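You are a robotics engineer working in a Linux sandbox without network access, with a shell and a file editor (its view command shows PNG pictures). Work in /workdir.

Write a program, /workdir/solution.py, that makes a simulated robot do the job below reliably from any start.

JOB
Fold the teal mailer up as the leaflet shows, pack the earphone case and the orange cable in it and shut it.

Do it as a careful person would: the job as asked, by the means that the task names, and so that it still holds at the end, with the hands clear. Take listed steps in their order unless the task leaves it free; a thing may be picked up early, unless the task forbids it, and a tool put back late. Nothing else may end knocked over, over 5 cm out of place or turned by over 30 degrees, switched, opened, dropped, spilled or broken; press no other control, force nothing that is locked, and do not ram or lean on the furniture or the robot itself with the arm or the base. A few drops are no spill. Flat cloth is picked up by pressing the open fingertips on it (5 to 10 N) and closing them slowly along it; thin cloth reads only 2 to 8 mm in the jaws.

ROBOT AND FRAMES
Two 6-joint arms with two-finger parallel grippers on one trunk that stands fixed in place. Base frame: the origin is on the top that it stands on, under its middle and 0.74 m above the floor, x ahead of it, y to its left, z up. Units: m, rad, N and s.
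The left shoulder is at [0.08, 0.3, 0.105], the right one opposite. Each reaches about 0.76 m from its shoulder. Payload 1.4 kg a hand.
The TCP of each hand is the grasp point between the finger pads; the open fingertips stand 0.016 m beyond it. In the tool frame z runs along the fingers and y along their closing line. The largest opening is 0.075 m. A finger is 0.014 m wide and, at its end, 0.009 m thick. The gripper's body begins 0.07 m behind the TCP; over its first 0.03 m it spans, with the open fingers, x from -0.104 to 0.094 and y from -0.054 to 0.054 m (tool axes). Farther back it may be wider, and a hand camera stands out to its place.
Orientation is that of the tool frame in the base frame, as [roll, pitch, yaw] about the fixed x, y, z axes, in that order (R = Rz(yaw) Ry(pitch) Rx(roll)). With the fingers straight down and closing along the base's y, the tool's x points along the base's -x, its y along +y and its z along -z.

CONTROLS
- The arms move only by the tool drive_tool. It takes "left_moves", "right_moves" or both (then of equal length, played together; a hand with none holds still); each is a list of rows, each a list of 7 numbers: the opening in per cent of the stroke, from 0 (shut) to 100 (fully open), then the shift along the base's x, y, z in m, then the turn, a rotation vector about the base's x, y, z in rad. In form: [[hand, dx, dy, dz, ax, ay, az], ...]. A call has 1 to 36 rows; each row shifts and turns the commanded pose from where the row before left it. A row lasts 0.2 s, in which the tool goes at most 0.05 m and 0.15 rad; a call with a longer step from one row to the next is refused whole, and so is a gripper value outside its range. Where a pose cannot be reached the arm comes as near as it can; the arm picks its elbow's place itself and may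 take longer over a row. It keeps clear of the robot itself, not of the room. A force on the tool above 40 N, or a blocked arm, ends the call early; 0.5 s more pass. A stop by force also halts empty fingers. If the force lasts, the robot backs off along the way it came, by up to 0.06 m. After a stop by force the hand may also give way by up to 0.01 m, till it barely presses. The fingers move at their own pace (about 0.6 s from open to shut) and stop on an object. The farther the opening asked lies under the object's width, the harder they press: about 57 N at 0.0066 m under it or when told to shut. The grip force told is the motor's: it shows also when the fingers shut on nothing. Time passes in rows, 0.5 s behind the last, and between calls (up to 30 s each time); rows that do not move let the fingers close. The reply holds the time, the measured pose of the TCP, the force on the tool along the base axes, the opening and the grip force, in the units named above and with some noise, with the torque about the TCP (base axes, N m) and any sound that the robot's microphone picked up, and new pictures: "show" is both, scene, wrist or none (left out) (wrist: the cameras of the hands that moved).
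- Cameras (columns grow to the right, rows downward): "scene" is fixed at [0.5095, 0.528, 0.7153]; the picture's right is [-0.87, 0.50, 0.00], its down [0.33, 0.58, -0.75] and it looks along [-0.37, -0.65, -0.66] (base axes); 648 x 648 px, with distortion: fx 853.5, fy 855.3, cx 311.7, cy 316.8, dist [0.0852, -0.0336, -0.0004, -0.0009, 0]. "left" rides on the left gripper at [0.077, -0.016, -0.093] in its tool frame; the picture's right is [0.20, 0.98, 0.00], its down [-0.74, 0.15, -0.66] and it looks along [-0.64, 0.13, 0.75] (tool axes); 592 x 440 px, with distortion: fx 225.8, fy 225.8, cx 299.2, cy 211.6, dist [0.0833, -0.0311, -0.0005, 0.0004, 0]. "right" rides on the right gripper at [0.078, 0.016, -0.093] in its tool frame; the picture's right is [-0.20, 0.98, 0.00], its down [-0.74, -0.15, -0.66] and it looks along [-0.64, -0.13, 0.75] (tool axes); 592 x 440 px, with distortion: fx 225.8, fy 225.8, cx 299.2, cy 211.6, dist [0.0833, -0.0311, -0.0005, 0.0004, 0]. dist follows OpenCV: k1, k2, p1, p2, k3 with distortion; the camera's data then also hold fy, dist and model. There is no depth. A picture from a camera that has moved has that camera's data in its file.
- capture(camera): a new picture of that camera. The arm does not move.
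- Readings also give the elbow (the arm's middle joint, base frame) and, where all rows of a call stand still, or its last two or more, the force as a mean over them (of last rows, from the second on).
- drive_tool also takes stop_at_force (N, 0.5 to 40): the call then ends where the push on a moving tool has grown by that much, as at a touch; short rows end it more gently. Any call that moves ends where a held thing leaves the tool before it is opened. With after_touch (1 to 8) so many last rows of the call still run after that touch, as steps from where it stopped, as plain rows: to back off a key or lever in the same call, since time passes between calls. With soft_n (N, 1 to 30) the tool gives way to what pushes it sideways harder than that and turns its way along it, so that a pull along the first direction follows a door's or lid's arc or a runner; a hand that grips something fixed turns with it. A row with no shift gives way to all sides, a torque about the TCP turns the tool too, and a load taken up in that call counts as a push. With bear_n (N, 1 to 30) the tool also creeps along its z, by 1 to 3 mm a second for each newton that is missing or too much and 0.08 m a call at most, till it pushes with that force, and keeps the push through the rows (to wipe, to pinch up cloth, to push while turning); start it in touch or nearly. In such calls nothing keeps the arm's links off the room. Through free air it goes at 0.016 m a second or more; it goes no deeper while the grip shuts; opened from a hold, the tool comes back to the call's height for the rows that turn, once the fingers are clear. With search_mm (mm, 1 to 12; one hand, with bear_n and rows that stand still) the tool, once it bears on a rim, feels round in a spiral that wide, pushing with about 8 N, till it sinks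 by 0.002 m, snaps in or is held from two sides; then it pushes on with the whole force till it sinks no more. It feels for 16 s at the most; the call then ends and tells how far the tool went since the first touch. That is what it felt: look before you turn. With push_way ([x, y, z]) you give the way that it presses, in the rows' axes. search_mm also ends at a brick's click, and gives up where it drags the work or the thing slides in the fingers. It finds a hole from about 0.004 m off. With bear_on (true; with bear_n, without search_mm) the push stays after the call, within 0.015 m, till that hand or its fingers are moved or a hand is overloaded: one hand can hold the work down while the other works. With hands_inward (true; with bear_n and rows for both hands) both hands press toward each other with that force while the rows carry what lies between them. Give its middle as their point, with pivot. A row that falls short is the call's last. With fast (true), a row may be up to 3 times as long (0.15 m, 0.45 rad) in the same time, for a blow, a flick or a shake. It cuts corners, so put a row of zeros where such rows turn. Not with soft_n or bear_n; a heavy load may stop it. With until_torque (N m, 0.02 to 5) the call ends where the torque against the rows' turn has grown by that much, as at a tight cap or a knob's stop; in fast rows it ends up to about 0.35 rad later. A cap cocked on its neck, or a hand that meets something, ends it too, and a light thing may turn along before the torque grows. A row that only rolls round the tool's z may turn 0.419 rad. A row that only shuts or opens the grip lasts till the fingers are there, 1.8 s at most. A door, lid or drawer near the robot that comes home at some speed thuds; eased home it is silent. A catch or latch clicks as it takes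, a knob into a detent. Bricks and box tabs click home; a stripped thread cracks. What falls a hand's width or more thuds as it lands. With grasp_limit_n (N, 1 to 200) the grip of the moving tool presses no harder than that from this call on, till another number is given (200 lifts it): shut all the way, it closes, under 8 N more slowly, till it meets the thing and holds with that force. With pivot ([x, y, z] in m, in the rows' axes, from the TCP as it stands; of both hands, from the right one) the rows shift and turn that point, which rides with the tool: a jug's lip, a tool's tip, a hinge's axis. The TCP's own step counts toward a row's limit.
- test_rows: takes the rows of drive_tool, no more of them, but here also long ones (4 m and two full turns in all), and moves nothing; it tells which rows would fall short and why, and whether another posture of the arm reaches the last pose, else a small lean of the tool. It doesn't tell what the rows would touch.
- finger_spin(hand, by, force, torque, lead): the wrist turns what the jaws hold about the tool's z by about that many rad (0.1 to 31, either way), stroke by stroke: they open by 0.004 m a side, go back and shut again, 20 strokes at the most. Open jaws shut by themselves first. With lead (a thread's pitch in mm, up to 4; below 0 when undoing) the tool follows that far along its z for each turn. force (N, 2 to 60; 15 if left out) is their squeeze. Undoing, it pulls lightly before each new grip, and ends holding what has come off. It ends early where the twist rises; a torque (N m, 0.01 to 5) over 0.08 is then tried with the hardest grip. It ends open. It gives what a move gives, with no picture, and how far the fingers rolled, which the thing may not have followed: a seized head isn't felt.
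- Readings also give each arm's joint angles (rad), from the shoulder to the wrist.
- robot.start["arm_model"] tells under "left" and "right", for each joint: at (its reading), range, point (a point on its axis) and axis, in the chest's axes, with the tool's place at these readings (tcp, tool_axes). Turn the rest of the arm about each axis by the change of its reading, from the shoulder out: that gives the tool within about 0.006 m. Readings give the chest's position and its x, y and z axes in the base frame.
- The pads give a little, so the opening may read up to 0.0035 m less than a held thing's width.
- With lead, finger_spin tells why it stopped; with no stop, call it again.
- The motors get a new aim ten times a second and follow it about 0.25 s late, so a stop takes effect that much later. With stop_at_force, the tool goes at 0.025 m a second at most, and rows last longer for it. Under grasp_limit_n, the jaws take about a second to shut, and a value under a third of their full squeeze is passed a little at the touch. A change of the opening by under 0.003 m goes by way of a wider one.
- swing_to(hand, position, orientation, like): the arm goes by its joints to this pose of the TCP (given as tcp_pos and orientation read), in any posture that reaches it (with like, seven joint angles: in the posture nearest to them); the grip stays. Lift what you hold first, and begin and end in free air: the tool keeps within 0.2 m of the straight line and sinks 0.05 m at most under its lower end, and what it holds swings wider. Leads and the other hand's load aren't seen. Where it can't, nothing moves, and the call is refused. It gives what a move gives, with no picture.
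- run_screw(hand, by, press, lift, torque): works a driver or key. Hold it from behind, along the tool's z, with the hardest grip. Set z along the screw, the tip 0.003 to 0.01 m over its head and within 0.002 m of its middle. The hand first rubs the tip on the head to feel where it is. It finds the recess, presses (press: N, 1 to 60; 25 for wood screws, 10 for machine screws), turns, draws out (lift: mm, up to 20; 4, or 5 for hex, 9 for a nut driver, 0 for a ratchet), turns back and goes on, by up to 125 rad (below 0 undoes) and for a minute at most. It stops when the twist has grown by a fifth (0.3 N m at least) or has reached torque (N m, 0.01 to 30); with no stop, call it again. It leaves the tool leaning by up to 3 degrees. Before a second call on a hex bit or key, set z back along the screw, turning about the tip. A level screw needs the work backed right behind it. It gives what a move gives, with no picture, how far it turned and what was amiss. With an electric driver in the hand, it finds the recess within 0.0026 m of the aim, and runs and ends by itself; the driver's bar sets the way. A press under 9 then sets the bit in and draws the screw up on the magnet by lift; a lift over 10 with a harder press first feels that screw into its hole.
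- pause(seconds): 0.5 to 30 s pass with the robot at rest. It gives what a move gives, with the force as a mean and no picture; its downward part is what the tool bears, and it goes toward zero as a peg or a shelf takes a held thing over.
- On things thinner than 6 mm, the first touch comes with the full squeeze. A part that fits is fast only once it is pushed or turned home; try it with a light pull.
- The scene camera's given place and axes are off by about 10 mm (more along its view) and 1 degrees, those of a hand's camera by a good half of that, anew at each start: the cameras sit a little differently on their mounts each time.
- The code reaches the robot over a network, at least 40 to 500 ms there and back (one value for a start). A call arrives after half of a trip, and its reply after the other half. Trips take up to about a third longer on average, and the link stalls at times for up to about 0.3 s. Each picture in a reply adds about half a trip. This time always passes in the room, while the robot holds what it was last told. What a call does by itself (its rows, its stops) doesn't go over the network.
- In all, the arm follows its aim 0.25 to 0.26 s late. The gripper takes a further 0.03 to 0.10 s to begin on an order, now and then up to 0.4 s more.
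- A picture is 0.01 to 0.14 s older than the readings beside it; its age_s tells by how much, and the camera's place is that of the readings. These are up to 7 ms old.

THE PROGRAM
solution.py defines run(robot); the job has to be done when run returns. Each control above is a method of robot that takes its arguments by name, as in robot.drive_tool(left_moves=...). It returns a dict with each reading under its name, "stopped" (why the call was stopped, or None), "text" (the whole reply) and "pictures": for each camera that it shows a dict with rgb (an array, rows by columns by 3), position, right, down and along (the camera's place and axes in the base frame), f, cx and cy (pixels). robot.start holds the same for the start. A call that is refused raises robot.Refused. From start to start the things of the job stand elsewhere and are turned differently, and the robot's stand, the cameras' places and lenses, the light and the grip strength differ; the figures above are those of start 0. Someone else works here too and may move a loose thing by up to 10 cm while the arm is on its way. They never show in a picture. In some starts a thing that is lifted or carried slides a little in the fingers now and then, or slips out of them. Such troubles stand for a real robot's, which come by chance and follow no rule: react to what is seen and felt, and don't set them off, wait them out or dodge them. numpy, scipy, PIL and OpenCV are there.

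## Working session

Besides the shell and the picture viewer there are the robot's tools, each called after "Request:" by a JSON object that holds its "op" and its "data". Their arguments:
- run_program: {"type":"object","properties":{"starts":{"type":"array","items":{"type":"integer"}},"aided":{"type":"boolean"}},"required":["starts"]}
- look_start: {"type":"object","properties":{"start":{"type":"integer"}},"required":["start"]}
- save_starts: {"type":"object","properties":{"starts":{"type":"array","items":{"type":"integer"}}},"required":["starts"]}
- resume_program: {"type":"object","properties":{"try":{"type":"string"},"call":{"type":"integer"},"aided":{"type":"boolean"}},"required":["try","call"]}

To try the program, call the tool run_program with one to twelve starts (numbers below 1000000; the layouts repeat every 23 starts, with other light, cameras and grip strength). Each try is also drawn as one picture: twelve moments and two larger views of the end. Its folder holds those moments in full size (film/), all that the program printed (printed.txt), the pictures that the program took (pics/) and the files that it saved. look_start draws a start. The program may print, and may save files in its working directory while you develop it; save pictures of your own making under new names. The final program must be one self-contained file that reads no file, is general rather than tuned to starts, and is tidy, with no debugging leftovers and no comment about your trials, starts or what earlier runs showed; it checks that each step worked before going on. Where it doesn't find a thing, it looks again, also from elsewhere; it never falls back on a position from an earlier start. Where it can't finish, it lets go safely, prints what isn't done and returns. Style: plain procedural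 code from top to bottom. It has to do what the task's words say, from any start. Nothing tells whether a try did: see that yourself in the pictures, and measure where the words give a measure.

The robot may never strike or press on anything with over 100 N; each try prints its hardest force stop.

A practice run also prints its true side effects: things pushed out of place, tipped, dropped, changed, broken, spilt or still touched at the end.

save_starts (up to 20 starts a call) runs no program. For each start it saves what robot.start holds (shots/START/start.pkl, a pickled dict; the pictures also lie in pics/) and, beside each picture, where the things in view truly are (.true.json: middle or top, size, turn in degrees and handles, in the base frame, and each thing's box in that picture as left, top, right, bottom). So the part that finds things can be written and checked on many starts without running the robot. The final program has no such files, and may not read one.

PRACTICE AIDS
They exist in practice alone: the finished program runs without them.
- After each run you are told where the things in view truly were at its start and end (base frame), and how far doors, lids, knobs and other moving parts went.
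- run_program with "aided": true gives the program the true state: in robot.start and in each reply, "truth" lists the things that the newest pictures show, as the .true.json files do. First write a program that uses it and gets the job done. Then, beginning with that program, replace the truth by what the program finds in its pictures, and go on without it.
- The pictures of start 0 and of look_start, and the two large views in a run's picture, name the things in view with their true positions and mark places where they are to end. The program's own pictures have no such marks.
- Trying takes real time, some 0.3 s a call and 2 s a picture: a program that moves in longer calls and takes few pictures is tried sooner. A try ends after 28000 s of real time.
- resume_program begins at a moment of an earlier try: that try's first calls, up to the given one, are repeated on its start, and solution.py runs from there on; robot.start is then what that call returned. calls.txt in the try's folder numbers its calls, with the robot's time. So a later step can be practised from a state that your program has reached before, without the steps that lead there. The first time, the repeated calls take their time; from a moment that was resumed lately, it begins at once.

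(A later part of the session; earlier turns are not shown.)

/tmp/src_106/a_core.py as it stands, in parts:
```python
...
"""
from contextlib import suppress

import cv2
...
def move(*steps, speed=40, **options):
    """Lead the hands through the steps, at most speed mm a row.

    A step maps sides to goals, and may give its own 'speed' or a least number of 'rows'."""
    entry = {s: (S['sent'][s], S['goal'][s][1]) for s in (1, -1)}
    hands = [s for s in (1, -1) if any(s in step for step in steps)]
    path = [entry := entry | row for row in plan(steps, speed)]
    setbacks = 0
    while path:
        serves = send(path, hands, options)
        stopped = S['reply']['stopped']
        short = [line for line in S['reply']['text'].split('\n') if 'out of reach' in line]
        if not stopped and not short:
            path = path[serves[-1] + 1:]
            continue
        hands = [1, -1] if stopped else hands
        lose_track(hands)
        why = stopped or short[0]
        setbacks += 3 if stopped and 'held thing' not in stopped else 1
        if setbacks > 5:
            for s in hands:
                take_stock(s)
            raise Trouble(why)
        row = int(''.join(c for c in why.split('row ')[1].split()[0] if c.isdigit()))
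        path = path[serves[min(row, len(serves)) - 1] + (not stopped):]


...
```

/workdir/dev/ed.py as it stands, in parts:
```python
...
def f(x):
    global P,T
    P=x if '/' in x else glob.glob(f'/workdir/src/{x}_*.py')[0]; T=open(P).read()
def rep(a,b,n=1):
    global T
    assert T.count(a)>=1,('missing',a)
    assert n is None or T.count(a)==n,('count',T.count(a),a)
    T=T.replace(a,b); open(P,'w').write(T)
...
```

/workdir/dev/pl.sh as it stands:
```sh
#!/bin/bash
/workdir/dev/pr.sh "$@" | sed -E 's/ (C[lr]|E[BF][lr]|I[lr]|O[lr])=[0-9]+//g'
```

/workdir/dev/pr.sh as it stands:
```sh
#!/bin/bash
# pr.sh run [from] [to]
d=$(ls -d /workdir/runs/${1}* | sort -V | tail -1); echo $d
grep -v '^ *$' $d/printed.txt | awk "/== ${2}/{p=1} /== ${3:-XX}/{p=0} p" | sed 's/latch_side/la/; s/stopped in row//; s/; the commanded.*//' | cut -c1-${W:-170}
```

```bash
cd /workdir; for r in runs/106*; do echo -n "$(basename $r) "; W=170 dev/pl.sh $(basename $r) sideL centre 2>/dev/null | grep -E "curl_down:" | sed -E 's/.* ([lr]\([-0-9,]+\) e\([-0-9,]+\)) .*/\1/' | tr '\n' ' '; echo -n " presses "; grep -c "press_side:7" $r/printed.txt; done; grep -E "STOP" runs/106*/printed.txt | cut -c1-150 | head -30; W=200 dev/pl.sh 106_start123 case cable | grep -v REACH | head -40
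```

```text
106_start115 l(-7,78,33) e(4,-3,-3) r(-4,-80,37) e(3,4,2)  presses 0
106_start116 l(-10,79,34) e(4,-4,-2) r(-10,-80,35) e(4,4,0)  presses 0
106_start120 l(-7,81,34) e(5,-5,-1) r(-6,-78,34) e(4,4,-1)  presses 0
106_start123 l(-7,79,35) e(5,-4,-1) r(-11,-78,33) e(3,3,-2)  presses 0
106_start126  presses 0
106_start128 l(-6,78,32) e(5,-6,-3) r(-5,-80,33) e(5,6,-2)  presses 0
106_start129 l(-8,80,34) e(6,-4,-1) r(-4,-79,35) e(6,3,-1)  presses 0
106_start130 l(-9,79,35) e(3,-4,-1) r(-7,-79,35) e(6,5,0)  presses 0
106_start131 l(-8,79,32) e(6,-6,-3) r(-5,-80,35) e(6,4,0)  presses 0
106_start133 l(-10,78,33) e(1,-3,-2) r(-8,-78,35) e(5,4,0)  presses 0
106_start134 l(-7,79,37) e(3,-5,2) r(-9,-79,34) e(2,5,-1)  presses 0
106_start155  presses 0
runs/106_start115/printed.txt:   STOP stopped in row 3 (left hand): the held thing left the tool; the commanded pose is now the measured one
runs/106_start115/printed.txt:   STOP stopped in row 4 (left hand): the held thing left the tool; the commanded pose is now the measured one
runs/106_start115/printed.txt:   STOP stopped in row 2 (left hand): the held thing left the tool; the commanded pose is now the measured one
runs/106_start116/printed.txt:   STOP stopped in row 3 (left hand): the held thing left the tool; the commanded pose is now the measured one
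runs/106_start116/printed.txt:   STOP stopped in row 2 (left hand): the held thing left the tool; the commanded pose is now the measured one
runs/106_start116/printed.txt:   STOP stopped in row 2 (left hand): the held thing left the tool; the commanded pose is now the measured one
runs/106_start120/printed.txt:   STOP stopped in row 3 (left hand): the held thing left the tool; the commanded pose is now the measured one
runs/106_start120/printed.txt:   STOP stopped in row 2 (left hand): the held thing left the tool; the commanded pose is now the measured one
runs/106_start123/printed.txt:   STOP stopped in row 4 (left hand): the held thing left the tool; the commanded pose is now the measured one
runs/106_start123/printed.txt:   STOP stopped in row 3 (left hand): the held thing left the tool; the commanded pose is now the measured one
runs/106_start123/printed.txt:   STOP stopped in row 2 (left hand): the held thing left the tool; the commanded pose is now the measured one
runs/106_start123/printed.txt:   STOP stopped in row 2 (left hand): the held thing left the tool; the commanded pose is now the measured one
runs/106_start128/printed.txt:   STOP stopped in row 3 (left hand): the held thing left the tool; the commanded pose is now the measured one
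runs/106_start128/printed.txt:   STOP stopped in row 1 (left hand): the held thing left the tool; the commanded pose is now the measured one
runs/106_start128/printed.txt:   STOP stopped in row 2 (left hand): the held thing left the tool; the commanded pose is now the measured one
runs/106_start129/printed.txt:   STOP stopped in row 3 (left hand): the held thing left the tool; the commanded pose is now the measured one
runs/106_start129/printed.txt:   STOP stopped in row 2 (left hand): the held thing left the tool; the commanded pose is now the measured one
runs/106_start130/printed.txt:   STOP stopped in row 3 (left hand): the held thing left the tool; the commanded pose is now the measured one
runs/106_start130/printed.txt:   STOP stopped in row 1 (left hand): the held thing left the tool; the commanded pose is now the measured one
runs/106_start131/printed.txt:   STOP stopped in row 2 (left hand): the held thing left the tool; the commanded pose is now the measured one
runs/106_start131/printed.txt:   STOP stopped in row 2 (left hand): the held thing left the tool; the commanded pose is now the measured one
runs/106_start133/printed.txt:   STOP stopped in row 4 (left hand): the held thing left the tool; the commanded pose is now the measured one
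runs/106_start133/printed.txt:   STOP stopped in row 1 (left hand): the held thing left the tool; the commanded pose is now the measured one
runs/106_start133/printed.txt:   STOP stopped in row 3 (left hand): the held thing left the tool; the commanded pose is now the measured one
runs/106_start133/printed.txt:   STOP stopped in row 2 (left hand): the held thing left the tool; the commanded pose is now the measured one
runs/106_start133/printed.txt:   STOP stopped in row 2 (left hand): the held thing left the tool; the commanded pose is now the measured one
runs/106_start134/printed.txt:   STOP stopped in row 3 (left hand): the held thing left the tool; the commanded pose is now the measured one
runs/106_start134/printed.txt:   STOP stopped in row 1 (left hand): the held thing left the tool; the commanded pose is now the measured one
/workdir/runs/106_start123
== case 323 t608
   SPOT earphone case None ('230,302,10', 96)
[324] find:10 l(-58,286,141) e(1,-1,1) w75 r(-33,-291,138) e(-2,1,-2) w75 | 305,1,-3  
   SPOT earphone case [233.9 304.2  96.3   0.9] ('230,302,10', 96)
[329] fetch:3 l(-57,286,141) e(1,-1,1) w75 r(-33,-291,138) e(-2,2,-2) w75 | 305,1,-3  
   SPOT earphone case [233.9 304.2  96.3   0.9] ('230,302,10', 96)
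[331] pick_up:5 l(-84,299,73) e(1,-1,3) w75 | 305,1,-3  
   SPOT earphone case [232.7 303.9  96.3   0.9] ('230,302,10', 96)
[334] pick_up:12 l(-86,299,8) e(1,0,4) w75 | 305,1,-3  
[335] pick_up:13 l(-87,299,7) e(0,0,3) w45 | 305,1,-3  
   STOP  4 (left hand): the held thing left the tool
[337] pick_up:14 l(-87,300,70) e(0,1,0) w0 | 305,1,-3  
Trouble in packing the earphone case: the earphone case is not in the hand
[338] withdraw:20 l(-60,286,139) e(-1,-1,-1) w75 r(-32,-293,139) e(-1,0,-1) w75 | 305,1,-3  
[343] regroup:7 l(20,173,126) e(-2,1,1) w75 r(25,-176,125) e(-1,-5,0) w75 | 305,1,-3  
[347] LOOK regroup:8 305,1,-3 B=84 F=86 || off 1,1,0  [0.87]
[348] settle:7 l(22,175,124) e(0,2,-1) w75 | 305,1,-3  
[349] settle:7 l(20,174,125) e(-2,1,0) w75 | 305,1,-3  
[350] settle:7 r(25,-172,124) e(0,-1,-1) w75 | 305,1,-3  
[351] settle:7 r(27,-172,125) e(1,-1,0) w75 | 305,1,-3  
   SPOT earphone case None ('218,306,10', 158)
[352] find:10 l(-58,285,141) e(1,-2,1) w75 r(-30,-290,141) e(1,3,1) w75 | 305,1,-3  
   SPOT earphone case [221.7 308.5 156.    0.8] ('218,306,10', 158)
[357] fetch:3 l(-58,285,141) e(1,-2,1) w75 r(-30,-289,141) e(2,3,1) w75 | 305,1,-3  
   SPOT earphone case [221.7 308.5 156.    0.8] ('218,306,10', 158)
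[360] pick_up:5 l(-92,300,72) e(0,-2,2) w75 | 305,1,-3  
   SPOT earphone case [217.4 309.6 156.8   0.9] ('218,306,10', 158)
[363] pick_up:12 l(-102,303,6) e(1,-2,2) w75 | 305,1,-3  
[364] pick_up:13 l(-103,304,5) e(0,-1,1) w45 | 305,1,-3  
[365] pick_up:14 l(-94,301,68) e(2,-1,-2) w45 | 305,1,-3  
[366] fetch:6 l(-1,254,75) e(-1,2,0) w45 r(23,-173,126) e(-1,-2,1) w75 | 305,1,-3  
[370] LOOK fetch:7 305,1,-3 B=84 F=86 || off 1,1,0  [0.89]
[371] fetch:9 l(6,27,91) e(1,1,1) w45 r(-32,-290,142) e(-1,2,2) w75 | 305,1,-3  
[372] pack:15 l(6,32,87) e(0,-2,-3) w45 | 305,1,-3  
[373] lower:1 l(13,31,15) e(-1,-2,9) w45 | 305,1,-3  
[374] lift_out:1 l(7,34,86) e(1,1,-4) w53 | 305,1,-3  
[375] pack:18 l(6,28,91) e(1,1,1) w75 | 305,1,-3  
   SPOT earphone case [322.   29.   90.    0.9] ('318,34,13', 88)
[378] pack:21 l(23,173,123) e(2,-1,-2) w75 r(20,-172,125) e(-5,-1,0) w75 | 305,1,-3  
```

```bash
cd /workdir; for r in runs/106*; do echo "$(basename $r) "; W=200 dev/pl.sh $(basename $r) lid 2>/dev/null | grep -E "LOOK (break_tuck|take_corner|shut_lid|fold_wings)" | sed -E 's/\[[0-9]+\] LOOK //; s/ [0-9]+,-?[0-9]+,-?[0-9]+ / /' | cut -c1-120 ; done | head -90
```

```text
106_start115 
fold_wings:7 B=85 F=84 L=4 Wl=103 Wr=172 || off 1,0,0 Cl=-8 [0.86]
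break_tuck:18 B=86 F=84 L=2 T=48 Wl=103 Wr=172 || off 0,0,0 Cl=-8 [0.84]
take_corner:10 B=88 F=85 L=5 T=115 Wl=103 Wr=104 || off 0,0,-1 Cl=-8 [0.87]
shut_lid:11 B=89 F=83 L=73 T=104 Wl=103 Wr=103 || off -1,0,0 Cl=-8 [0.8]
shut_lid:18 B=89 F=83 L=94 T=86 Wl=102 || off 1,0,0  [0.86]
106_start116 
fold_wings:7 B=85 F=85 L=4 Wl=103 Wr=172 || off -1,-1,0 Cl=-13 [0.79]
break_tuck:18 B=86 F=85 L=2 T=51 Wl=103 Wr=172 || off -1,0,-1 Cl=-13 [0.78]
take_corner:10 B=87 F=85 L=11 T=115 Wl=103 Wr=106 || off -3,1,0 Cl=-13 T=20 [0.72]
shut_lid:11 B=87 F=85 L=75 T=104 Wl=103 Wr=103 || off -2,1,0 Cl=-13 [0.82]
shut_lid:18 B=87 F=84 L=95 T=84 || off 0,1,-1 Cl=-13 [0.77]
106_start120 
fold_wings:7 B=85 F=85 L=3 Wl=103 Wr=172 || off 0,0,0 Cl=-9 [0.85]
break_tuck:18 B=86 F=85 L=2 T=48 Wl=103 Wr=172 || off 1,0,0 Cl=-9 [0.83]
take_corner:10 B=87 F=86 L=9 T=115 Wl=103 Wr=107 || off -1,1,0 Cl=-9 [0.86]
shut_lid:11 B=87 F=85 L=74 T=103 Wl=103 Wr=103 || off 0,0,0 Cl=-8 Wr=9 [0.81]
shut_lid:18 B=87 F=84 L=95 T=84 Wr=103 || off 0,0,0 Wr=9 [0.85]
106_start123 
fold_wings:7 B=85 F=86 L=4 Wl=104 Wr=172 || off 1,0,0  [0.83]
break_tuck:18 B=86 F=86 L=3 T=50 Wl=104 Wr=172 || off 0,0,-1 Cl=-8 T=9 [0.81]
take_corner:10 B=86 F=86 L=10 T=115 Wl=103 Wr=107 || off 1,0,0 EBl=-13 [0.86]
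shut_lid:11 B=86 F=86 L=77 T=108 Wl=103 Wr=103 || off 1,1,-1  [0.82]
shut_lid:18 B=87 F=85 L=90 T=84 Wl=100 Wr=100 [0.87]
106_start126 
106_start128 
fold_wings:7 B=85 F=85 L=3 Wl=104 Wr=172 || off -1,-2,0 Cl=-9 [0.81]
break_tuck:18 B=88 F=85 T=49 Wl=103 Wr=172 || off -1,-1,0 Cl=-9 T=8 [0.81]
take_corner:10 B=88 F=85 L=10 T=115 Wl=103 Wr=106 || off -2,-2,0 Cl=-9 [0.81]
shut_lid:11 B=88 F=84 L=74 T=103 Wl=103 Wr=103 || off -2,-1,1 Cl=-8 [0.82]
shut_lid:18 B=88 F=84 L=94 T=85 Wl=103 || off -2,-1,0 Cl=-8 T=11 [0.8]
106_start129 
fold_wings:7 B=85 F=85 L=4 Wl=103 Wr=172 || off 0,-2,0  [0.78]
break_tuck:18 B=85 F=85 L=4 T=50 Wl=103 Wr=172 || off 0,-1,1  [0.84]
take_corner:10 B=86 F=85 L=11 T=115 Wl=103 Wr=107 || off -1,0,1  [0.84]
shut_lid:11 B=86 F=85 L=77 T=106 Wl=103 Wr=103 || off 0,0,-1 T=9 [0.79]
shut_lid:18 B=86 F=84 L=96 T=83 Wl=103 || off 0,1,0 EFl=-12 [0.88]
106_start130 
fold_wings:7 B=85 F=85 L=4 Wl=104 Wr=172 || off 0,1,0  [0.8]
break_tuck:18 B=87 F=85 L=2 T=48 Wl=103 Wr=172 || off 0,1,-1  [0.83]
take_corner:10 B=87 F=85 L=10 T=115 Wl=103 Wr=107 || off -1,1,0 EFl=-13 [0.85]
shut_lid:11 B=87 F=86 L=76 T=110 Wl=103 Wr=103 || off 0,0,-1  [0.84]
shut_lid:18 B=86 F=84 L=96 T=82 || off -1,1,0 EFl=-12 L=-10 [0.82]
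106_start131 
fold_wings:7 B=85 F=86 L=4 Wl=103 Wr=172 || off -1,-1,0 Cl=-9 [0.8]
break_tuck:18 B=87 F=86 L=2 T=48 Wl=103 Wr=172 || off -1,-1,0 Cl=-9 T=8 [0.79]
take_corner:10 B=87 F=86 L=9 T=115 Wl=103 Wr=106 || off 0,-1,0 Cl=-10 Wr=-10 [0.76]
shut_lid:11 B=87 F=86 L=74 T=106 Wl=103 Wr=103 || off -1,1,0 Cl=-8 [0.85]
shut_lid:18 B=87 F=86 L=90 T=84 Wl=104 Wr=96 [0.77]
106_start133 
fold_wings:7 B=85 F=86 L=4 Wl=103 Wr=172 || off 0,0,1  [0.76]
break_tuck:18 B=87 F=86 L=3 T=47 Wl=103 Wr=172 || off 1,0,0  [0.81]
take_corner:10 B=87 F=86 L=10 T=115 Wl=103 Wr=106 || off 0,1,0 Wr=-8 [0.87]
shut_lid:11 B=88 F=86 L=73 T=106 Wl=103 Wr=103 || off 0,2,0  [0.8]
shut_lid:18 B=88 F=84 L=94 T=84 Wl=103 Wr=103 || off 1,1,0  [0.81]
106_start134 
fold_wings:7 B=86 F=85 L=3 Wl=103 Wr=172 || off -2,-2,0  [0.78]
break_tuck:18 B=86 F=85 L=3 T=49 Wl=103 Wr=172 || off -2,-2,0 Wr=-12 [0.76]
take_corner:10 B=86 F=85 L=10 T=115 Wl=103 Wr=107 || off -1,-2,0  [0.81]
shut_lid:11 B=87 F=85 L=77 T=108 Wl=103 Wr=103 || off 1,1,-1  [0.77]
shut_lid:18 B=86 F=85 L=92 T=84 Wl=100 Wr=104 [0.71]
106_start155 
```

```bash
cd /workdir; python3 - <<'E'
exec(open('dev/ed.py').read())
f('a')
rep("""        row = int(''.join(c for c in why.split('row ')[1].split()[0] if c.isdigit()))
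""","""        row = int((re.findall(r'row (\\d+)', why) or [1])[0])
""")
rep("from contextlib import suppress\n","import re\nfrom contextlib import suppress\n")
E
grep -n "findall" src/a_core.py; cat src/[a-y]_*.py > solution.py; rm -rf /tmp/src_107; cp -r src /tmp/src_107; python3 -m pyflakes solution.py 2>/dev/null | head; python3 -c "import solution; print('ok')"; grep -n -i "truth\|debug\|open(\|pickle\|trial\|start [0-9]" solution.py; awk 'length>130' solution.py | wc -l; cat dev/dry.py | head -30
```

```text
292:        row = int((re.findall(r'row (\d+)', why) or [1])[0])
ok
605:        trials = [np.where(np.arange(len(x)) == 3 + flap, degrees, x) for degrees in range(-84, 174, 4)]
606:        x = max(trials, key=lambda x: worth(x) + 0.003 * sum(
0
"""kinematic dry run of the stages from a snapshot: dry.py run stage [last]"""
exec(open('/workdir/dev/off.py').read())
snaps=pickle.load(open(run_dir(sys.argv[1])+'/snaps.pkl','rb')); L=load(sys.argv[1])
name,st,n,_,_=snaps[sys.argv[2]]; S['clicks']=0; S.update(st)
l=[x for x in L if x['n']<=n][-1]
class Fake:
    def __init__(o): o.r=dict(l['reply'],text='',stopped=None,heard='click'); o.tcp={s:S['sent'][s].copy() for s in (1,-1)}; o.t=0
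    def drive_tool(o,left_moves=None,right_moves=None,**k):
        for s,rows in ((1,left_moves),(-1,right_moves)):
            for r in rows or []:
                T=o.tcp[s]; o.tcp[s]=frame(Rotation.from_rotvec(r[4:]).as_matrix()@T[:3,:3],T[:3,3]+1000*np.array(r[1:4]))
            if rows:
                q=S['posture'][s]-joint_errors(s); o.r[NAME[s]+'_joint angles']=[q[0],q[1],0,*q[2:]]; o.r[NAME[s]+'_gripper_width']=max(rows[-1][0]*0.00075,0.009)+0.02*(rows[-1][0]==0 and 'grasp_limit_n' in k)
                o.r[NAME[s]+'_tcp_pos']=o.tcp[s][:3,3]/1000; o.r[NAME[s]+'_orientation']=Rotation.from_matrix(o.tcp[s][:3,:3]).as_euler('xyz')
                tips=forward(s,S['posture'][s])[0]; g=S['goal'][s][0]; e=np.linalg.norm(tips[:3,3]-g[:3,3]); a=np.degrees(np.linalg.norm(turn_between(tips,g)))
                if e>1 or a>2: print('  short',NAME[s],sys._getframe(3).f_code.co_name,sys._getframe(3).f_lineno-sys._getframe(3).f_code.co_firstlineno,round(e),round(a),np.degrees(q).round())
        o.t+=0.2*len(left_moves or right_moves)+0.8
        return dict(o.r)
    def pause(o,seconds): o.t+=seconds; return dict(o.r)
    def capture(o,camera): return {'pictures':{NAME[s]:{**p,'rgb':cv2.imdecode(p['rgb'],-1)} for s,p in l['raw']}}
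    def test_rows(o,**k): return {'text':'every row is in reach'}
S['robot']=Fake(); S['reply']=S['robot'].r; S['views']=[]
Fake.Refused=KeyError; S.setdefault('latched',set()); S.setdefault('adrift',set()); S.setdefault('left edge',335)
def look(side=0,**k):
    for n,d in k.items():
        for s in [side] if side else [1,-1]: S['angles'][index(n,s)]=d
def holds(*a): return True
def require(c,w):
    if not c: print('  require',w)
def spot(t,v): return np.array({'earphone case':(232,295,100,.8),'orange cable':(200,-420,70,.8)}[t],float)
```

```bash
cd /workdir; tail -n +31 dev/dry.py; head -12 dev/off.py; sed -i 's/\btrials\b/tried/g' src/b_vision.py; cat src/[a-y]_*.py > solution.py; python3 dev/dry.py 106_start155 lift lift 2>&1 | tail -12; python3 dev/dry.py 106_start126 sideL sideR 2>&1 | tail -22
```

```text
names='find park edge lift back front setback earsL earsR sideL sideR centre case cable lid end'.split()
for name,(w,stage,*a) in list(zip(names,JOB))[names.index(sys.argv[2]):]:
    print('==',name,round(S['robot'].t)); stage(*a)
    if name=='sideR': grip_front(1); gather_side(-1); latch_side(-1); withdraw()
print('ok',round(S['robot'].t))
"""offline helpers for the new program"""
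import sys,pickle,glob,json,time,os,numpy as np,cv2
from PIL import Image
np.set_printoptions(precision=1,suppress=True,linewidth=200)
exec(''.join(open(f).read() for f in sorted(glob.glob('/workdir/src/[a-y]_*.py'))))
exec(open('/workdir/dev/truth.py').read())
class Bot: pass
def run_dir(r): return sorted(glob.glob(f'/workdir/runs/{r}*'))[-1]
def start_from(st):
    b=Bot(); b.start=st; begin(b); S['angles']=np.zeros(len(KEYS))
def draw(view,place=None,angles=None,scale=1):
    im=np.clip(np.dstack(view['rgb'])-6,0,255); im=(255*(im/255)**0.7); im[view['hidden']>0]=im[view['hidden']>0]*0.7+[50,0,50]
== lift 0
== back 30
Traceback (most recent call last):
  File "/workdir/dev/dry.py", line 33, in <module>
    print('==',name,round(S['robot'].t)); stage(*a)
                                          ~~~~~^^^^
  File "<string>", line 1089, in raise_back
  File "<string>", line 1027, in bring_to
Trouble: the mailer does not come to the table's edge
== sideL 0
== sideR 74
  short right move 9 0 4 [32. 34. 86. 87. 88. 51.]
  short right move 9 0 4 [32. 34. 86. 87. 88. 51.]
  short left move 9 1 7 [ 26.   9.  68.  87.  74. -71.]
  short right move 9 1 8 [ 19. -13.  91.  87.  77. -54.]
  short left move 9 1 8 [  7.  11.  71.  87.  48. -57.]
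  short right move 9 1 6 [ -9. -15.  97.  87.  50. -48.]
== centre 196
== case 212
  require the earphone case does not lie well in the box
== cable 237
  require the orange cable does not lie well in the box
== lid 263
ok 365
```

Request:
{"op": "run_program", "data": {"starts": [199,200,201,202,203,204,205,206,207,208,209,210]}}

```text
start 199: the program ran to its end; ended at 914 s after 495 calls; force stops 0; side effects: none; picture: runs/107_start199/film.png
truly, at the start (base frame, m): teal mailer middle [0.247, 0.07, 0.002], turned 121.0 degrees; earphone case middle [0.208, 0.341, 0.01], turned 81.0 degrees; teal mailer inside top [0.244, 0.068, 0.003], turned 121.0 degrees; orange cable middle [0.255, -0.263, 0.009], turned 170.0 degrees; teal mailer right front ear middle [0.263, 0.213, 0.002], turned to -0.0 degrees (shut 90.0, open 0.0); teal mailer front wall middle [0.323, 0.115, 0.002], turned to 0.0 degrees (shut 90.0, open 0.0); teal mailer left inner wall middle [0.346, -0.097, 0.002], turned to 0.0 degrees (shut 90.0, open 0.0); teal mailer left wall top middle [0.329, -0.068, 0.002], turned to 0.0 degrees (shut 90.0, open 0.0); teal mailer right outer wall middle [0.184, 0.177, 0.002], turned to -0.0 degrees (shut 90.0, open 0.0); teal mailer right wall top middle [0.166, 0.207, 0.002], turned to 0.0 degrees (shut 90.0, open 0.0); teal mailer right inner wall middle [0.149, 0.237, 0.002], turned to 0.0 degrees (shut 90.0, open 0.0); teal mailer left outer wall middle [0.311, -0.038, 0.002], turned to -0.0 degrees (shut 90.0, open 0.0); yellow cloth middle [0.181, -0.465, 0.006]; teal mailer left front ear middle [0.381, 0.015, 0.002], turned to -0.0 degrees (shut 90.0, open 0.0); teal mailer left back ear middle [0.232, -0.073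, 0.002], turned to 0.0 degrees (shut 90.0, open 0.0); teal mailer left lid wing middle [0.151, -0.11, 0.002], turned to 0.0 degrees (shut 90.0, open 0.0)
truly, at the end (base frame, m): teal mailer right wall top middle [0.3, 0.093, 0.065], turned to 86.8 degrees (shut 90.0, open 0.0); teal mailer left wall top middle [0.303, -0.088, 0.065], turned to 82.1 degrees (shut 90.0, open 0.0); teal mailer right outer wall middle [0.3, 0.096, 0.033], turned to 89.5 degrees (shut 90.0, open 0.0); teal mailer left outer wall middle [0.303, -0.091, 0.033], turned to 89.6 degrees (shut 90.0, open 0.0); teal mailer right inner wall middle [0.3, 0.089, 0.034], turned to 92.5 degrees (shut 90.0, open 0.0); teal mailer left inner wall middle [0.303, -0.084, 0.035], turned to 97.2 degrees (shut 90.0, open 0.0); teal mailer right front ear middle [0.335, 0.093, 0.034], turned to 89.6 degrees (shut 90.0, open 0.0); teal mailer right lid wing middle [0.295, 0.079, 0.039], turned to 103.1 degrees (shut 90.0, open 0.0); yellow cloth middle [0.181, -0.465, 0.006]; teal mailer left front ear middle [0.338, -0.087, 0.034], turned to 89.5 degrees (shut 90.0, open 0.0); teal mailer lid middle [0.297, 0.003, 0.062], turned to 95.5 degrees (shut 90.0, open 0.0); teal mailer back wall middle [0.243, 0.002, 0.033], turned to 86.9 degrees (shut 90.0, open 0.0); teal mailer tuck flap middle [0.353, 0.004, 0.032], turned to 83.5 degrees (shut 90.0, open 0.0); teal mailer front wall middle [0.362, 0.004, 0.033], turned to 83.6 degrees (shut 90.0, open 0.0); blue towel middle [-0.093, -0.467, 0.01]
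truly, parts that move: teal mailer right front ear turns from 90 (shut) to 0 (open) degrees: -0 at the start, -62.9 to 158.3 on the way, 89.6 at the end; teal mailer front wall turns from 90 (shut) to 0 (open) degrees: 0 at the start, -1.7 to 156.5 on the way, 83.6 at the end; teal mailer left inner wall turns from 90 (shut) to 0 (open) degrees: 0 at the start, 0 to 111.3 on the way, 97.2 at the end; teal mailer left wall top turns from 90 (shut) to 0 (open) degrees: 0 at the start, 0 to 91 on the way, 82.1 at the end; teal mailer right outer wall turns from 90 (shut) to 0 (open) degrees: -0 at the start, -0.1 to 90.7 on the way, 89.5 at the end; teal mailer right wall top turns from 90 (shut) to 0 (open) degrees: 0 at the start, 0 to 98.4 on the way, 86.8 at the end; teal mailer right inner wall turns from 90 (shut) to 0 (open) degrees: 0 at the start, 0 to 110.5 on the way, 92.5 at the end; teal mailer left outer wall turns from 90 (shut) to 0 (open) degrees: -0 at the start, -0 to 90.9 on the way, 89.6 at the end
Trouble in packing the earphone case: the earphone case is not in the hand
The mailer is folded, packed and shut.

start 200: the program ran to its end; ended at 708 s after 480 calls; force stops 0; side effects: none; picture: runs/107_start200/film.png
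truly, at the start (base frame, m): teal mailer middle [0.182, -0.076, 0.002], turned 77.0 degrees; earphone case middle [0.148, 0.215, 0.01], turned 98.0 degrees; teal mailer inside top [0.179, -0.075, 0.003], turned 77.0 degrees; orange cable middle [0.228, -0.438, 0.009], turned 178.0 degrees; yellow cloth middle [0.181, -0.615, 0.006]; teal mailer right inner wall middle [0.226, 0.113, 0.002], turned to 0.0 degrees (shut 90.0, open 0.0); blue towel middle [-0.093, -0.617, 0.01]; teal mailer left inner wall middle [0.139, -0.265, 0.002], turned to 0.0 degrees (shut 90.0, open 0.0); teal mailer right front ear middle [0.292, 0.017, 0.002], turned to -0.0 degrees (shut 90.0, open 0.0); teal mailer left wall top middle [0.147, -0.232, 0.002], turned to 0.0 degrees (shut 90.0, open 0.0); teal mailer left front ear middle [0.241, -0.207, 0.002], turned to -0.0 degrees (shut 90.0, open 0.0); teal mailer left outer wall middle [0.155, -0.198, 0.002], turned to -0.0 degrees (shut 90.0, open 0.0); teal mailer left back ear middle [0.072, -0.169, 0.002], turned to 0.0 degrees (shut 90.0, open 0.0); teal mailer front wall middle [0.268, -0.095, 0.002], turned to 0.0 degrees (shut 90.0, open 0.0); teal mailer right lid wing middle [0.035, 0.066, 0.002], turned to 0.0 degrees (shut 90.0, open 0.0)
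truly, at the end (base frame, m): teal mailer middle [0.275, 0.006, 0.002], turned 96.0 degrees; earphone case middle [0.294, 0.046, 0.013], turned 91.0 degrees; teal mailer right wall top middle [0.265, 0.096, 0.065], turned to 85.1 degrees (shut 90.0, open 0.0); teal mailer right outer wall middle [0.265, 0.099, 0.033], turned to 89.6 degrees (shut 90.0, open 0.0); teal mailer right front ear middle [0.3, 0.1, 0.034], turned to 89.6 degrees (shut 90.0, open 0.0); teal mailer left wall top middle [0.285, -0.083, 0.065], turned to 84.7 degrees (shut 90.0, open 0.0); teal mailer right lid wing middle [0.267, 0.083, 0.051], turned to 103.3 degrees (shut 90.0, open 0.0); teal mailer left outer wall middle [0.285, -0.087, 0.033], turned to 89.6 degrees (shut 90.0, open 0.0); teal mailer left inner wall middle [0.285, -0.079, 0.034], turned to 94.6 degrees (shut 90.0, open 0.0); teal mailer left lid wing middle [0.284, -0.07, 0.051], turned to 103.2 degrees (shut 90.0, open 0.0); teal mailer lid middle [0.272, 0.006, 0.074], turned to 81.7 degrees (shut 90.0, open 0.0); teal mailer tuck flap middle [0.328, 0.012, 0.055], turned to 93.4 degrees (shut 90.0, open 0.0); teal mailer front wall middle [0.335, 0.013, 0.033], turned to 83.5 degrees (shut 90.0, open 0.0); yellow cloth middle [0.181, -0.615, 0.006]
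truly, parts that move: teal mailer right inner wall turns from 90 (shut) to 0 (open) degrees: 0 at the start, 0 to 110.2 on the way, 94.2 at the end; teal mailer left inner wall turns from 90 (shut) to 0 (open) degrees: 0 at the start, 0 to 112 on the way, 94.6 at the end; teal mailer right front ear turns from 90 (shut) to 0 (open) degrees: -0 at the start, -38.3 to 158.2 on the way, 89.6 at the end; teal mailer left wall top turns from 90 (shut) to 0 (open) degrees: 0 at the start, 0 to 90.4 on the way, 84.7 at the end; teal mailer left front ear turns from 90 (shut) to 0 (open) degrees: -0 at the start, -34.5 to 169.5 on the way, 89.7 at the end; teal mailer left outer wall turns from 90 (shut) to 0 (open) degrees: -0 at the start, -0.2 to 91.1 on the way, 89.6 at the end; teal mailer left back ear turns from 90 (shut) to 0 (open) degrees: 0 at the start, -70.9 to 171 on the way, 89.5 at the end; teal mailer front wall turns from 90 (shut) to 0 (open) degrees: 0 at the start, -1.2 to 149.4 on the way, 83.5 at the end
The mailer is folded, packed and shut.

start 201: the program ran to its end; ended at 961 s after 659 calls; force stops 0; side effects: none; picture: runs/107_start201/film.png
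truly, at the start (base frame, m): teal mailer middle [0.151, -0.102, 0.002], turned 113.0 degrees; earphone case middle [0.151, 0.207, 0.01], turned 90.0 degrees; teal mailer inside top [0.147, -0.103, 0.003], turned 113.0 degrees; orange cable middle [0.187, -0.385, 0.009], turned 162.0 degrees; yellow cloth middle [0.131, -0.615, 0.006]; blue towel middle [-0.143, -0.617, 0.01]; teal mailer left inner wall middle [0.228, -0.28, 0.002], turned to 0.0 degrees (shut 90.0, open 0.0); teal mailer left wall top middle [0.214, -0.249, 0.002], turned to 0.0 degrees (shut 90.0, open 0.0); teal mailer right inner wall middle [0.074, 0.076, 0.002], turned to 0.0 degrees (shut 90.0, open 0.0); teal mailer left lid wing middle [0.032, -0.268, 0.002], turned to 0.0 degrees (shut 90.0, open 0.0); teal mailer front wall middle [0.231, -0.067, 0.002], turned to 0.0 degrees (shut 90.0, open 0.0); teal mailer left back ear middle [0.117, -0.242, 0.002], turned to 0.0 degrees (shut 90.0, open 0.0); teal mailer left outer wall middle [0.2, -0.217, 0.002], turned to -0.0 degrees (shut 90.0, open 0.0)
truly, at the end (base frame, m): teal mailer middle [0.32, -0.097, 0.002], turned 44.0 degrees; earphone case middle [0.354, -0.096, 0.013], turned 50.0 degrees; teal mailer inside top [0.317, -0.094, 0.003], turned 44.0 degrees; orange cable middle [0.295, -0.093, 0.012], turned -136.0 degrees; teal mailer left front ear middle [0.277, -0.183, 0.032], turned to 89.5 degrees (shut 90.0, open 0.0); teal mailer left wall top middle [0.255, -0.16, 0.065], turned to 82.9 degrees (shut 90.0, open 0.0); teal mailer left lid wing middle [0.215, -0.137, 0.12], turned to 25.6 degrees (shut 90.0, open 0.0); teal mailer left outer wall middle [0.253, -0.162, 0.033], turned to 89.6 degrees (shut 90.0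, open 0.0); teal mailer left inner wall middle [0.258, -0.157, 0.034], turned to 96.4 degrees (shut 90.0, open 0.0); teal mailer front wall middle [0.359, -0.138, 0.033], turned to 89.9 degrees (shut 90.0, open 0.0); teal mailer tuck flap middle [0.289, -0.065, 0.201], turned to 15.9 degrees (shut 90.0, open 0.0); teal mailer lid middle [0.282, -0.058, 0.119], turned to -0.1 degrees (shut 90.0, open 0.0); teal mailer back wall middle [0.281, -0.057, 0.033], turned to 91.2 degrees (shut 90.0, open 0.0); yellow cloth middle [0.131, -0.615, 0.006]; teal mailer right lid wing middle [0.353, -0.021, 0.119], turned to 103.2 degrees (shut 90.0, open 0.0); teal mailer right wall top middle [0.385, -0.034, 0.065], turned to 85.1 degrees (shut 90.0, open 0.0)
truly, parts that move: teal mailer left inner wall turns from 90 (shut) to 0 (open) degrees: 0 at the start, 0 to 110.5 on the way, 96.4 at the end; teal mailer left wall top turns from 90 (shut) to 0 (open) degrees: 0 at the start, 0 to 90.9 on the way, 82.9 at the end; teal mailer right inner wall turns from 90 (shut) to 0 (open) degrees: 0 at the start, 0 to 110.9 on the way, 94.2 at the end; teal mailer left lid wing turns from 90 (shut) to 0 (open) degrees: 0 at the start, -1.7 to 172 on the way, 25.6 at the end; teal mailer front wall turns from 90 (shut) to 0 (open) degrees: 0 at the start, -0.9 to 151.9 on the way, 89.9 at the end; teal mailer left back ear turns from 90 (shut) to 0 (open) degrees: 0 at the start, -52.4 to 168.8 on the way, 89.5 at the end; teal mailer left outer wall turns from 90 (shut) to 0 (open) degrees: -0 at the start, -0 to 90.5 on the way, 89.6 at the end; teal mailer left front ear turns from 90 (shut) to 0 (open) degrees: -0 at the start, -42.7 to 165.2 on the way, 89.5 at the end
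Trouble in shutting the lid: stopped in row 5 (left hand): the arm was blocked; the commanded pose is now the measured one
Trouble in shutting the lid: the mailer has been moved
Trouble in shutting the lid: the tuck flap does not bend
Trouble in shutting the lid: right hand out of reach, approached as far as the arm can: row 1 (row 1: the arm would meet the robot's body; short by 0.015 m and 0.14 rad)
Trouble in shutting the lid: right hand out of reach, approached as far as the arm can: row 1 (row 1: the arm would meet the robot's body; short by 0.015 m and 0.14 rad)
Not done: shutting the lid

start 202: the program ran to its end; ended at 816 s after 558 calls; force stops 0; side effects: none; picture: runs/107_start202/film.png
truly, at the start (base frame, m): teal mailer middle [0.192, -0.151, 0.002], turned 69.0 degrees; earphone case middle [0.161, 0.177, 0.01], turned 73.0 degrees; teal mailer inside top [0.188, -0.15, 0.003], turned 69.0 degrees; orange cable middle [0.213, -0.431, 0.009], turned -179.0 degrees; yellow cloth middle [0.181, -0.615, 0.006]; teal mailer left inner wall middle [0.123, -0.333, 0.002], turned to 0.0 degrees (shut 90.0, open 0.0); teal mailer left wall top middle [0.135, -0.301, 0.002], turned to 0.0 degrees (shut 90.0, open 0.0); teal mailer left front ear middle [0.232, -0.29, 0.002], turned to -0.0 degrees (shut 90.0, open 0.0); teal mailer left outer wall middle [0.148, -0.268, 0.002], turned to -0.0 degrees (shut 90.0, open 0.0); blue towel middle [-0.093, -0.617, 0.01]; teal mailer right inner wall middle [0.261, 0.03, 0.002], turned to 0.0 degrees (shut 90.0, open 0.0); teal mailer left back ear middle [0.07, -0.228, 0.002], turned to 0.0 degrees (shut 90.0, open 0.0); teal mailer right wall top middle [0.249, -0.002, 0.002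], turned to 0.0 degrees (shut 90.0, open 0.0); teal mailer front wall middle [0.274, -0.183, 0.002], turned to 0.0 degrees (shut 90.0, open 0.0); teal mailer right outer wall middle [0.237, -0.035, 0.002], turned to -0.0 degrees (shut 90.0, open 0.0); teal mailer right front ear middle [0.314, -0.075, 0.002], turned to -0.0 degrees (shut 90.0, open 0.0)
truly, at the end (base frame, m): teal mailer middle [0.306, 0.009, 0.002], turned 91.0 degrees; teal mailer right wall top middle [0.304, 0.099, 0.065], turned to 85.8 degrees (shut 90.0, open 0.0); teal mailer left wall top middle [0.308, -0.081, 0.065], turned to 85.0 degrees (shut 90.0, open 0.0); teal mailer right outer wall middle [0.304, 0.103, 0.033], turned to 89.5 degrees (shut 90.0, open 0.0); teal mailer left outer wall middle [0.308, -0.084, 0.033], turned to 89.5 degrees (shut 90.0, open 0.0); teal mailer right inner wall middle [0.304, 0.095, 0.034], turned to 93.5 degrees (shut 90.0, open 0.0); teal mailer right lid wing middle [0.298, 0.086, 0.039], turned to 103.1 degrees (shut 90.0, open 0.0); teal mailer left inner wall middle [0.308, -0.077, 0.034], turned to 94.3 degrees (shut 90.0, open 0.0); teal mailer right front ear middle [0.339, 0.1, 0.034], turned to 89.5 degrees (shut 90.0, open 0.0); teal mailer left front ear middle [0.343, -0.08, 0.034], turned to 89.5 degrees (shut 90.0, open 0.0); teal mailer lid middle [0.301, 0.009, 0.062], turned to 96.1 degrees (shut 90.0, open 0.0); teal mailer back wall middle [0.248, 0.008, 0.033], turned to 86.3 degrees (shut 90.0, open 0.0); teal mailer tuck flap middle [0.357, 0.01, 0.032], turned to 82.8 degrees (shut 90.0, open 0.0); teal mailer front wall middle [0.366, 0.01, 0.033], turned to 83.6 degrees (shut 90.0, open 0.0); yellow cloth middle [0.181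, -0.615, 0.006]
truly, parts that move: teal mailer left inner wall turns from 90 (shut) to 0 (open) degrees: 0 at the start, 0 to 112 on the way, 94.3 at the end; teal mailer left wall top turns from 90 (shut) to 0 (open) degrees: 0 at the start, 0 to 92.1 on the way, 85 at the end; teal mailer left front ear turns from 90 (shut) to 0 (open) degrees: -0 at the start, -41.2 to 162.7 on the way, 89.5 at the end; teal mailer left outer wall turns from 90 (shut) to 0 (open) degrees: -0 at the start, -0 to 90.7 on the way, 89.5 at the end; teal mailer right inner wall turns from 90 (shut) to 0 (open) degrees: 0 at the start, 0 to 110.2 on the way, 93.5 at the end; teal mailer left back ear turns from 90 (shut) to 0 (open) degrees: 0 at the start, -67.4 to 163.5 on the way, 89.5 at the end; teal mailer right wall top turns from 90 (shut) to 0 (open) degrees: 0 at the start, 0 to 97.9 on the way, 85.8 at the end; teal mailer front wall turns from 90 (shut) to 0 (open) degrees: 0 at the start, -1.7 to 150.1 on the way, 83.6 at the end
Trouble in packing the earphone case: the earphone case is not in the hand
The mailer is folded, packed and shut.

start 203: the program ran to its end; ended at 835 s after 557 calls; force stops 0; side effects: none; picture: runs/107_start203/film.png
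truly, at the start (base frame, m): teal mailer middle [0.257, -0.153, 0.002], turned 69.0 degrees; earphone case middle [0.131, 0.174, 0.01], turned 73.0 degrees; teal mailer inside top [0.253, -0.152, 0.003], turned 69.0 degrees; orange cable middle [0.136, -0.447, 0.009], turned -179.0 degrees; teal mailer left front ear middle [0.298, -0.292, 0.002], turned to -0.0 degrees (shut 90.0, open 0.0); teal mailer front wall middle [0.339, -0.184, 0.002], turned to 0.0 degrees (shut 90.0, open 0.0); teal mailer left outer wall middle [0.213, -0.27, 0.002], turned to -0.0 degrees (shut 90.0, open 0.0); teal mailer left wall top middle [0.201, -0.303, 0.002], turned to 0.0 degrees (shut 90.0, open 0.0); teal mailer left inner wall middle [0.189, -0.335, 0.002], turned to 0.0 degrees (shut 90.0, open 0.0); teal mailer right front ear middle [0.379, -0.076, 0.002], turned to -0.0 degrees (shut 90.0, open 0.0); teal mailer right inner wall middle [0.325, 0.028, 0.002], turned to 0.0 degrees (shut 90.0, open 0.0); teal mailer left back ear middle [0.135, -0.23, 0.002], turned to 0.0 degrees (shut 90.0, open 0.0); teal mailer right outer wall middle [0.301, -0.036, 0.002], turned to -0.0 degrees (shut 90.0, open 0.0); teal mailer back wall middle [0.174, -0.122, 0.002], turned to -0.0 degrees (shut 90.0, open 0.0); teal mailer right wall top middle [0.313, -0.004, 0.002], turned to 0.0 degrees (shut 90.0, open 0.0); teal mailer right back ear middle [0.216, -0.015, 0.002], turned to 0.0 degrees (shut 90.0, open 0.0)
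truly, at the end (base frame, m): teal mailer middle [0.32, 0.018, 0.002], turned 97.0 degrees; teal mailer right wall top middle [0.309, 0.108, 0.065], turned to 84.2 degrees (shut 90.0, open 0.0); teal mailer right outer wall middle [0.309, 0.111, 0.033], turned to 89.5 degrees (shut 90.0, open 0.0); teal mailer left wall top middle [0.332, -0.072, 0.065], turned to 84.2 degrees (shut 90.0, open 0.0); teal mailer right inner wall middle [0.31, 0.104, 0.034], turned to 95.1 degrees (shut 90.0, open 0.0); teal mailer right front ear middle [0.344, 0.112, 0.034], turned to 89.5 degrees (shut 90.0, open 0.0); teal mailer right lid wing middle [0.306, 0.094, 0.04], turned to 103.1 degrees (shut 90.0, open 0.0); teal mailer left outer wall middle [0.332, -0.075, 0.033], turned to 89.5 degrees (shut 90.0, open 0.0); teal mailer left inner wall middle [0.331, -0.068, 0.034], turned to 95.1 degrees (shut 90.0, open 0.0); teal mailer left front ear middle [0.366, -0.067, 0.034], turned to 89.5 degrees (shut 90.0, open 0.0); teal mailer lid middle [0.316, 0.017, 0.062], turned to 94.8 degrees (shut 90.0, open 0.0); teal mailer back wall middle [0.263, 0.011, 0.033], turned to 87.6 degrees (shut 90.0, open 0.0); teal mailer tuck flap middle [0.372, 0.025, 0.032], turned to 84.2 degrees (shut 90.0, open 0.0); teal mailer front wall middle [0.38, 0.026, 0.033], turned to 83.6 degrees (shut 90.0, open 0.0); yellow cloth middle [0.181, -0.615, 0.006]
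truly, parts that move: teal mailer left front ear turns from 90 (shut) to 0 (open) degrees: -0 at the start, -56.2 to 162.9 on the way, 89.5 at the end; teal mailer front wall turns from 90 (shut) to 0 (open) degrees: 0 at the start, -1.6 to 156 on the way, 83.6 at the end; teal mailer left outer wall turns from 90 (shut) to 0 (open) degrees: -0 at the start, -0 to 90.6 on the way, 89.5 at the end; teal mailer left wall top turns from 90 (shut) to 0 (open) degrees: 0 at the start, 0 to 90.5 on the way, 84.2 at the end; teal mailer left inner wall turns from 90 (shut) to 0 (open) degrees: 0 at the start, 0 to 108.1 on the way, 95.1 at the end; teal mailer right front ear turns from 90 (shut) to 0 (open) degrees: -0 at the start, -62 to 162.5 on the way, 89.5 at the end; teal mailer right inner wall turns from 90 (shut) to 0 (open) degrees: 0 at the start, 0 to 109.7 on the way, 95.1 at the end; teal mailer left back ear turns from 90 (shut) to 0 (open) degrees: 0 at the start, -56.6 to 170.8 on the way, 89.5 at the end
Trouble in clearing the way: the earphone case is not in the hand
Trouble in rolling the right wall: the mailer is not seen lying as it should
The mailer is folded, packed and shut.

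start 204: the program ran to its end; ended at 821 s after 552 calls; force stops 0; side effects: none; picture: runs/107_start204/film.png
truly, at the start (base frame, m): teal mailer middle [0.191, -0.044, 0.002], turned 64.0 degrees; earphone case middle [0.157, 0.198, 0.01], turned 109.0 degrees; teal mailer inside top [0.187, -0.043, 0.003], turned 64.0 degrees; orange cable middle [0.184, -0.409, 0.009], turned 170.0 degrees; yellow cloth middle [0.181, -0.615, 0.006]; teal mailer right inner wall middle [0.275, 0.131, 0.002], turned to 0.0 degrees (shut 90.0, open 0.0); teal mailer right outer wall middle [0.245, 0.068, 0.002], turned to -0.0 degrees (shut 90.0, open 0.0); teal mailer right front ear middle [0.319, 0.022, 0.002], turned to -0.0 degrees (shut 90.0, open 0.0); blue towel middle [-0.093, -0.617, 0.01]; teal mailer right back ear middle [0.163, 0.097, 0.002], turned to 0.0 degrees (shut 90.0, open 0.0); teal mailer left inner wall middle [0.107, -0.219, 0.002], turned to 0.0 degrees (shut 90.0, open 0.0); teal mailer left front ear middle [0.219, -0.186, 0.002], turned to -0.0 degrees (shut 90.0, open 0.0); teal mailer left wall top middle [0.122, -0.188, 0.002], turned to 0.0 degrees (shut 90.0, open 0.0); teal mailer right lid wing middle [0.079, 0.126, 0.002], turned to 0.0 degrees (shut 90.0, open 0.0); teal mailer left outer wall middle [0.137, -0.157, 0.002], turned to -0.0 degrees (shut 90.0, open 0.0); teal mailer front wall middle [0.27, -0.082, 0.002], turned to 0.0 degrees (shut 90.0, open 0.0)
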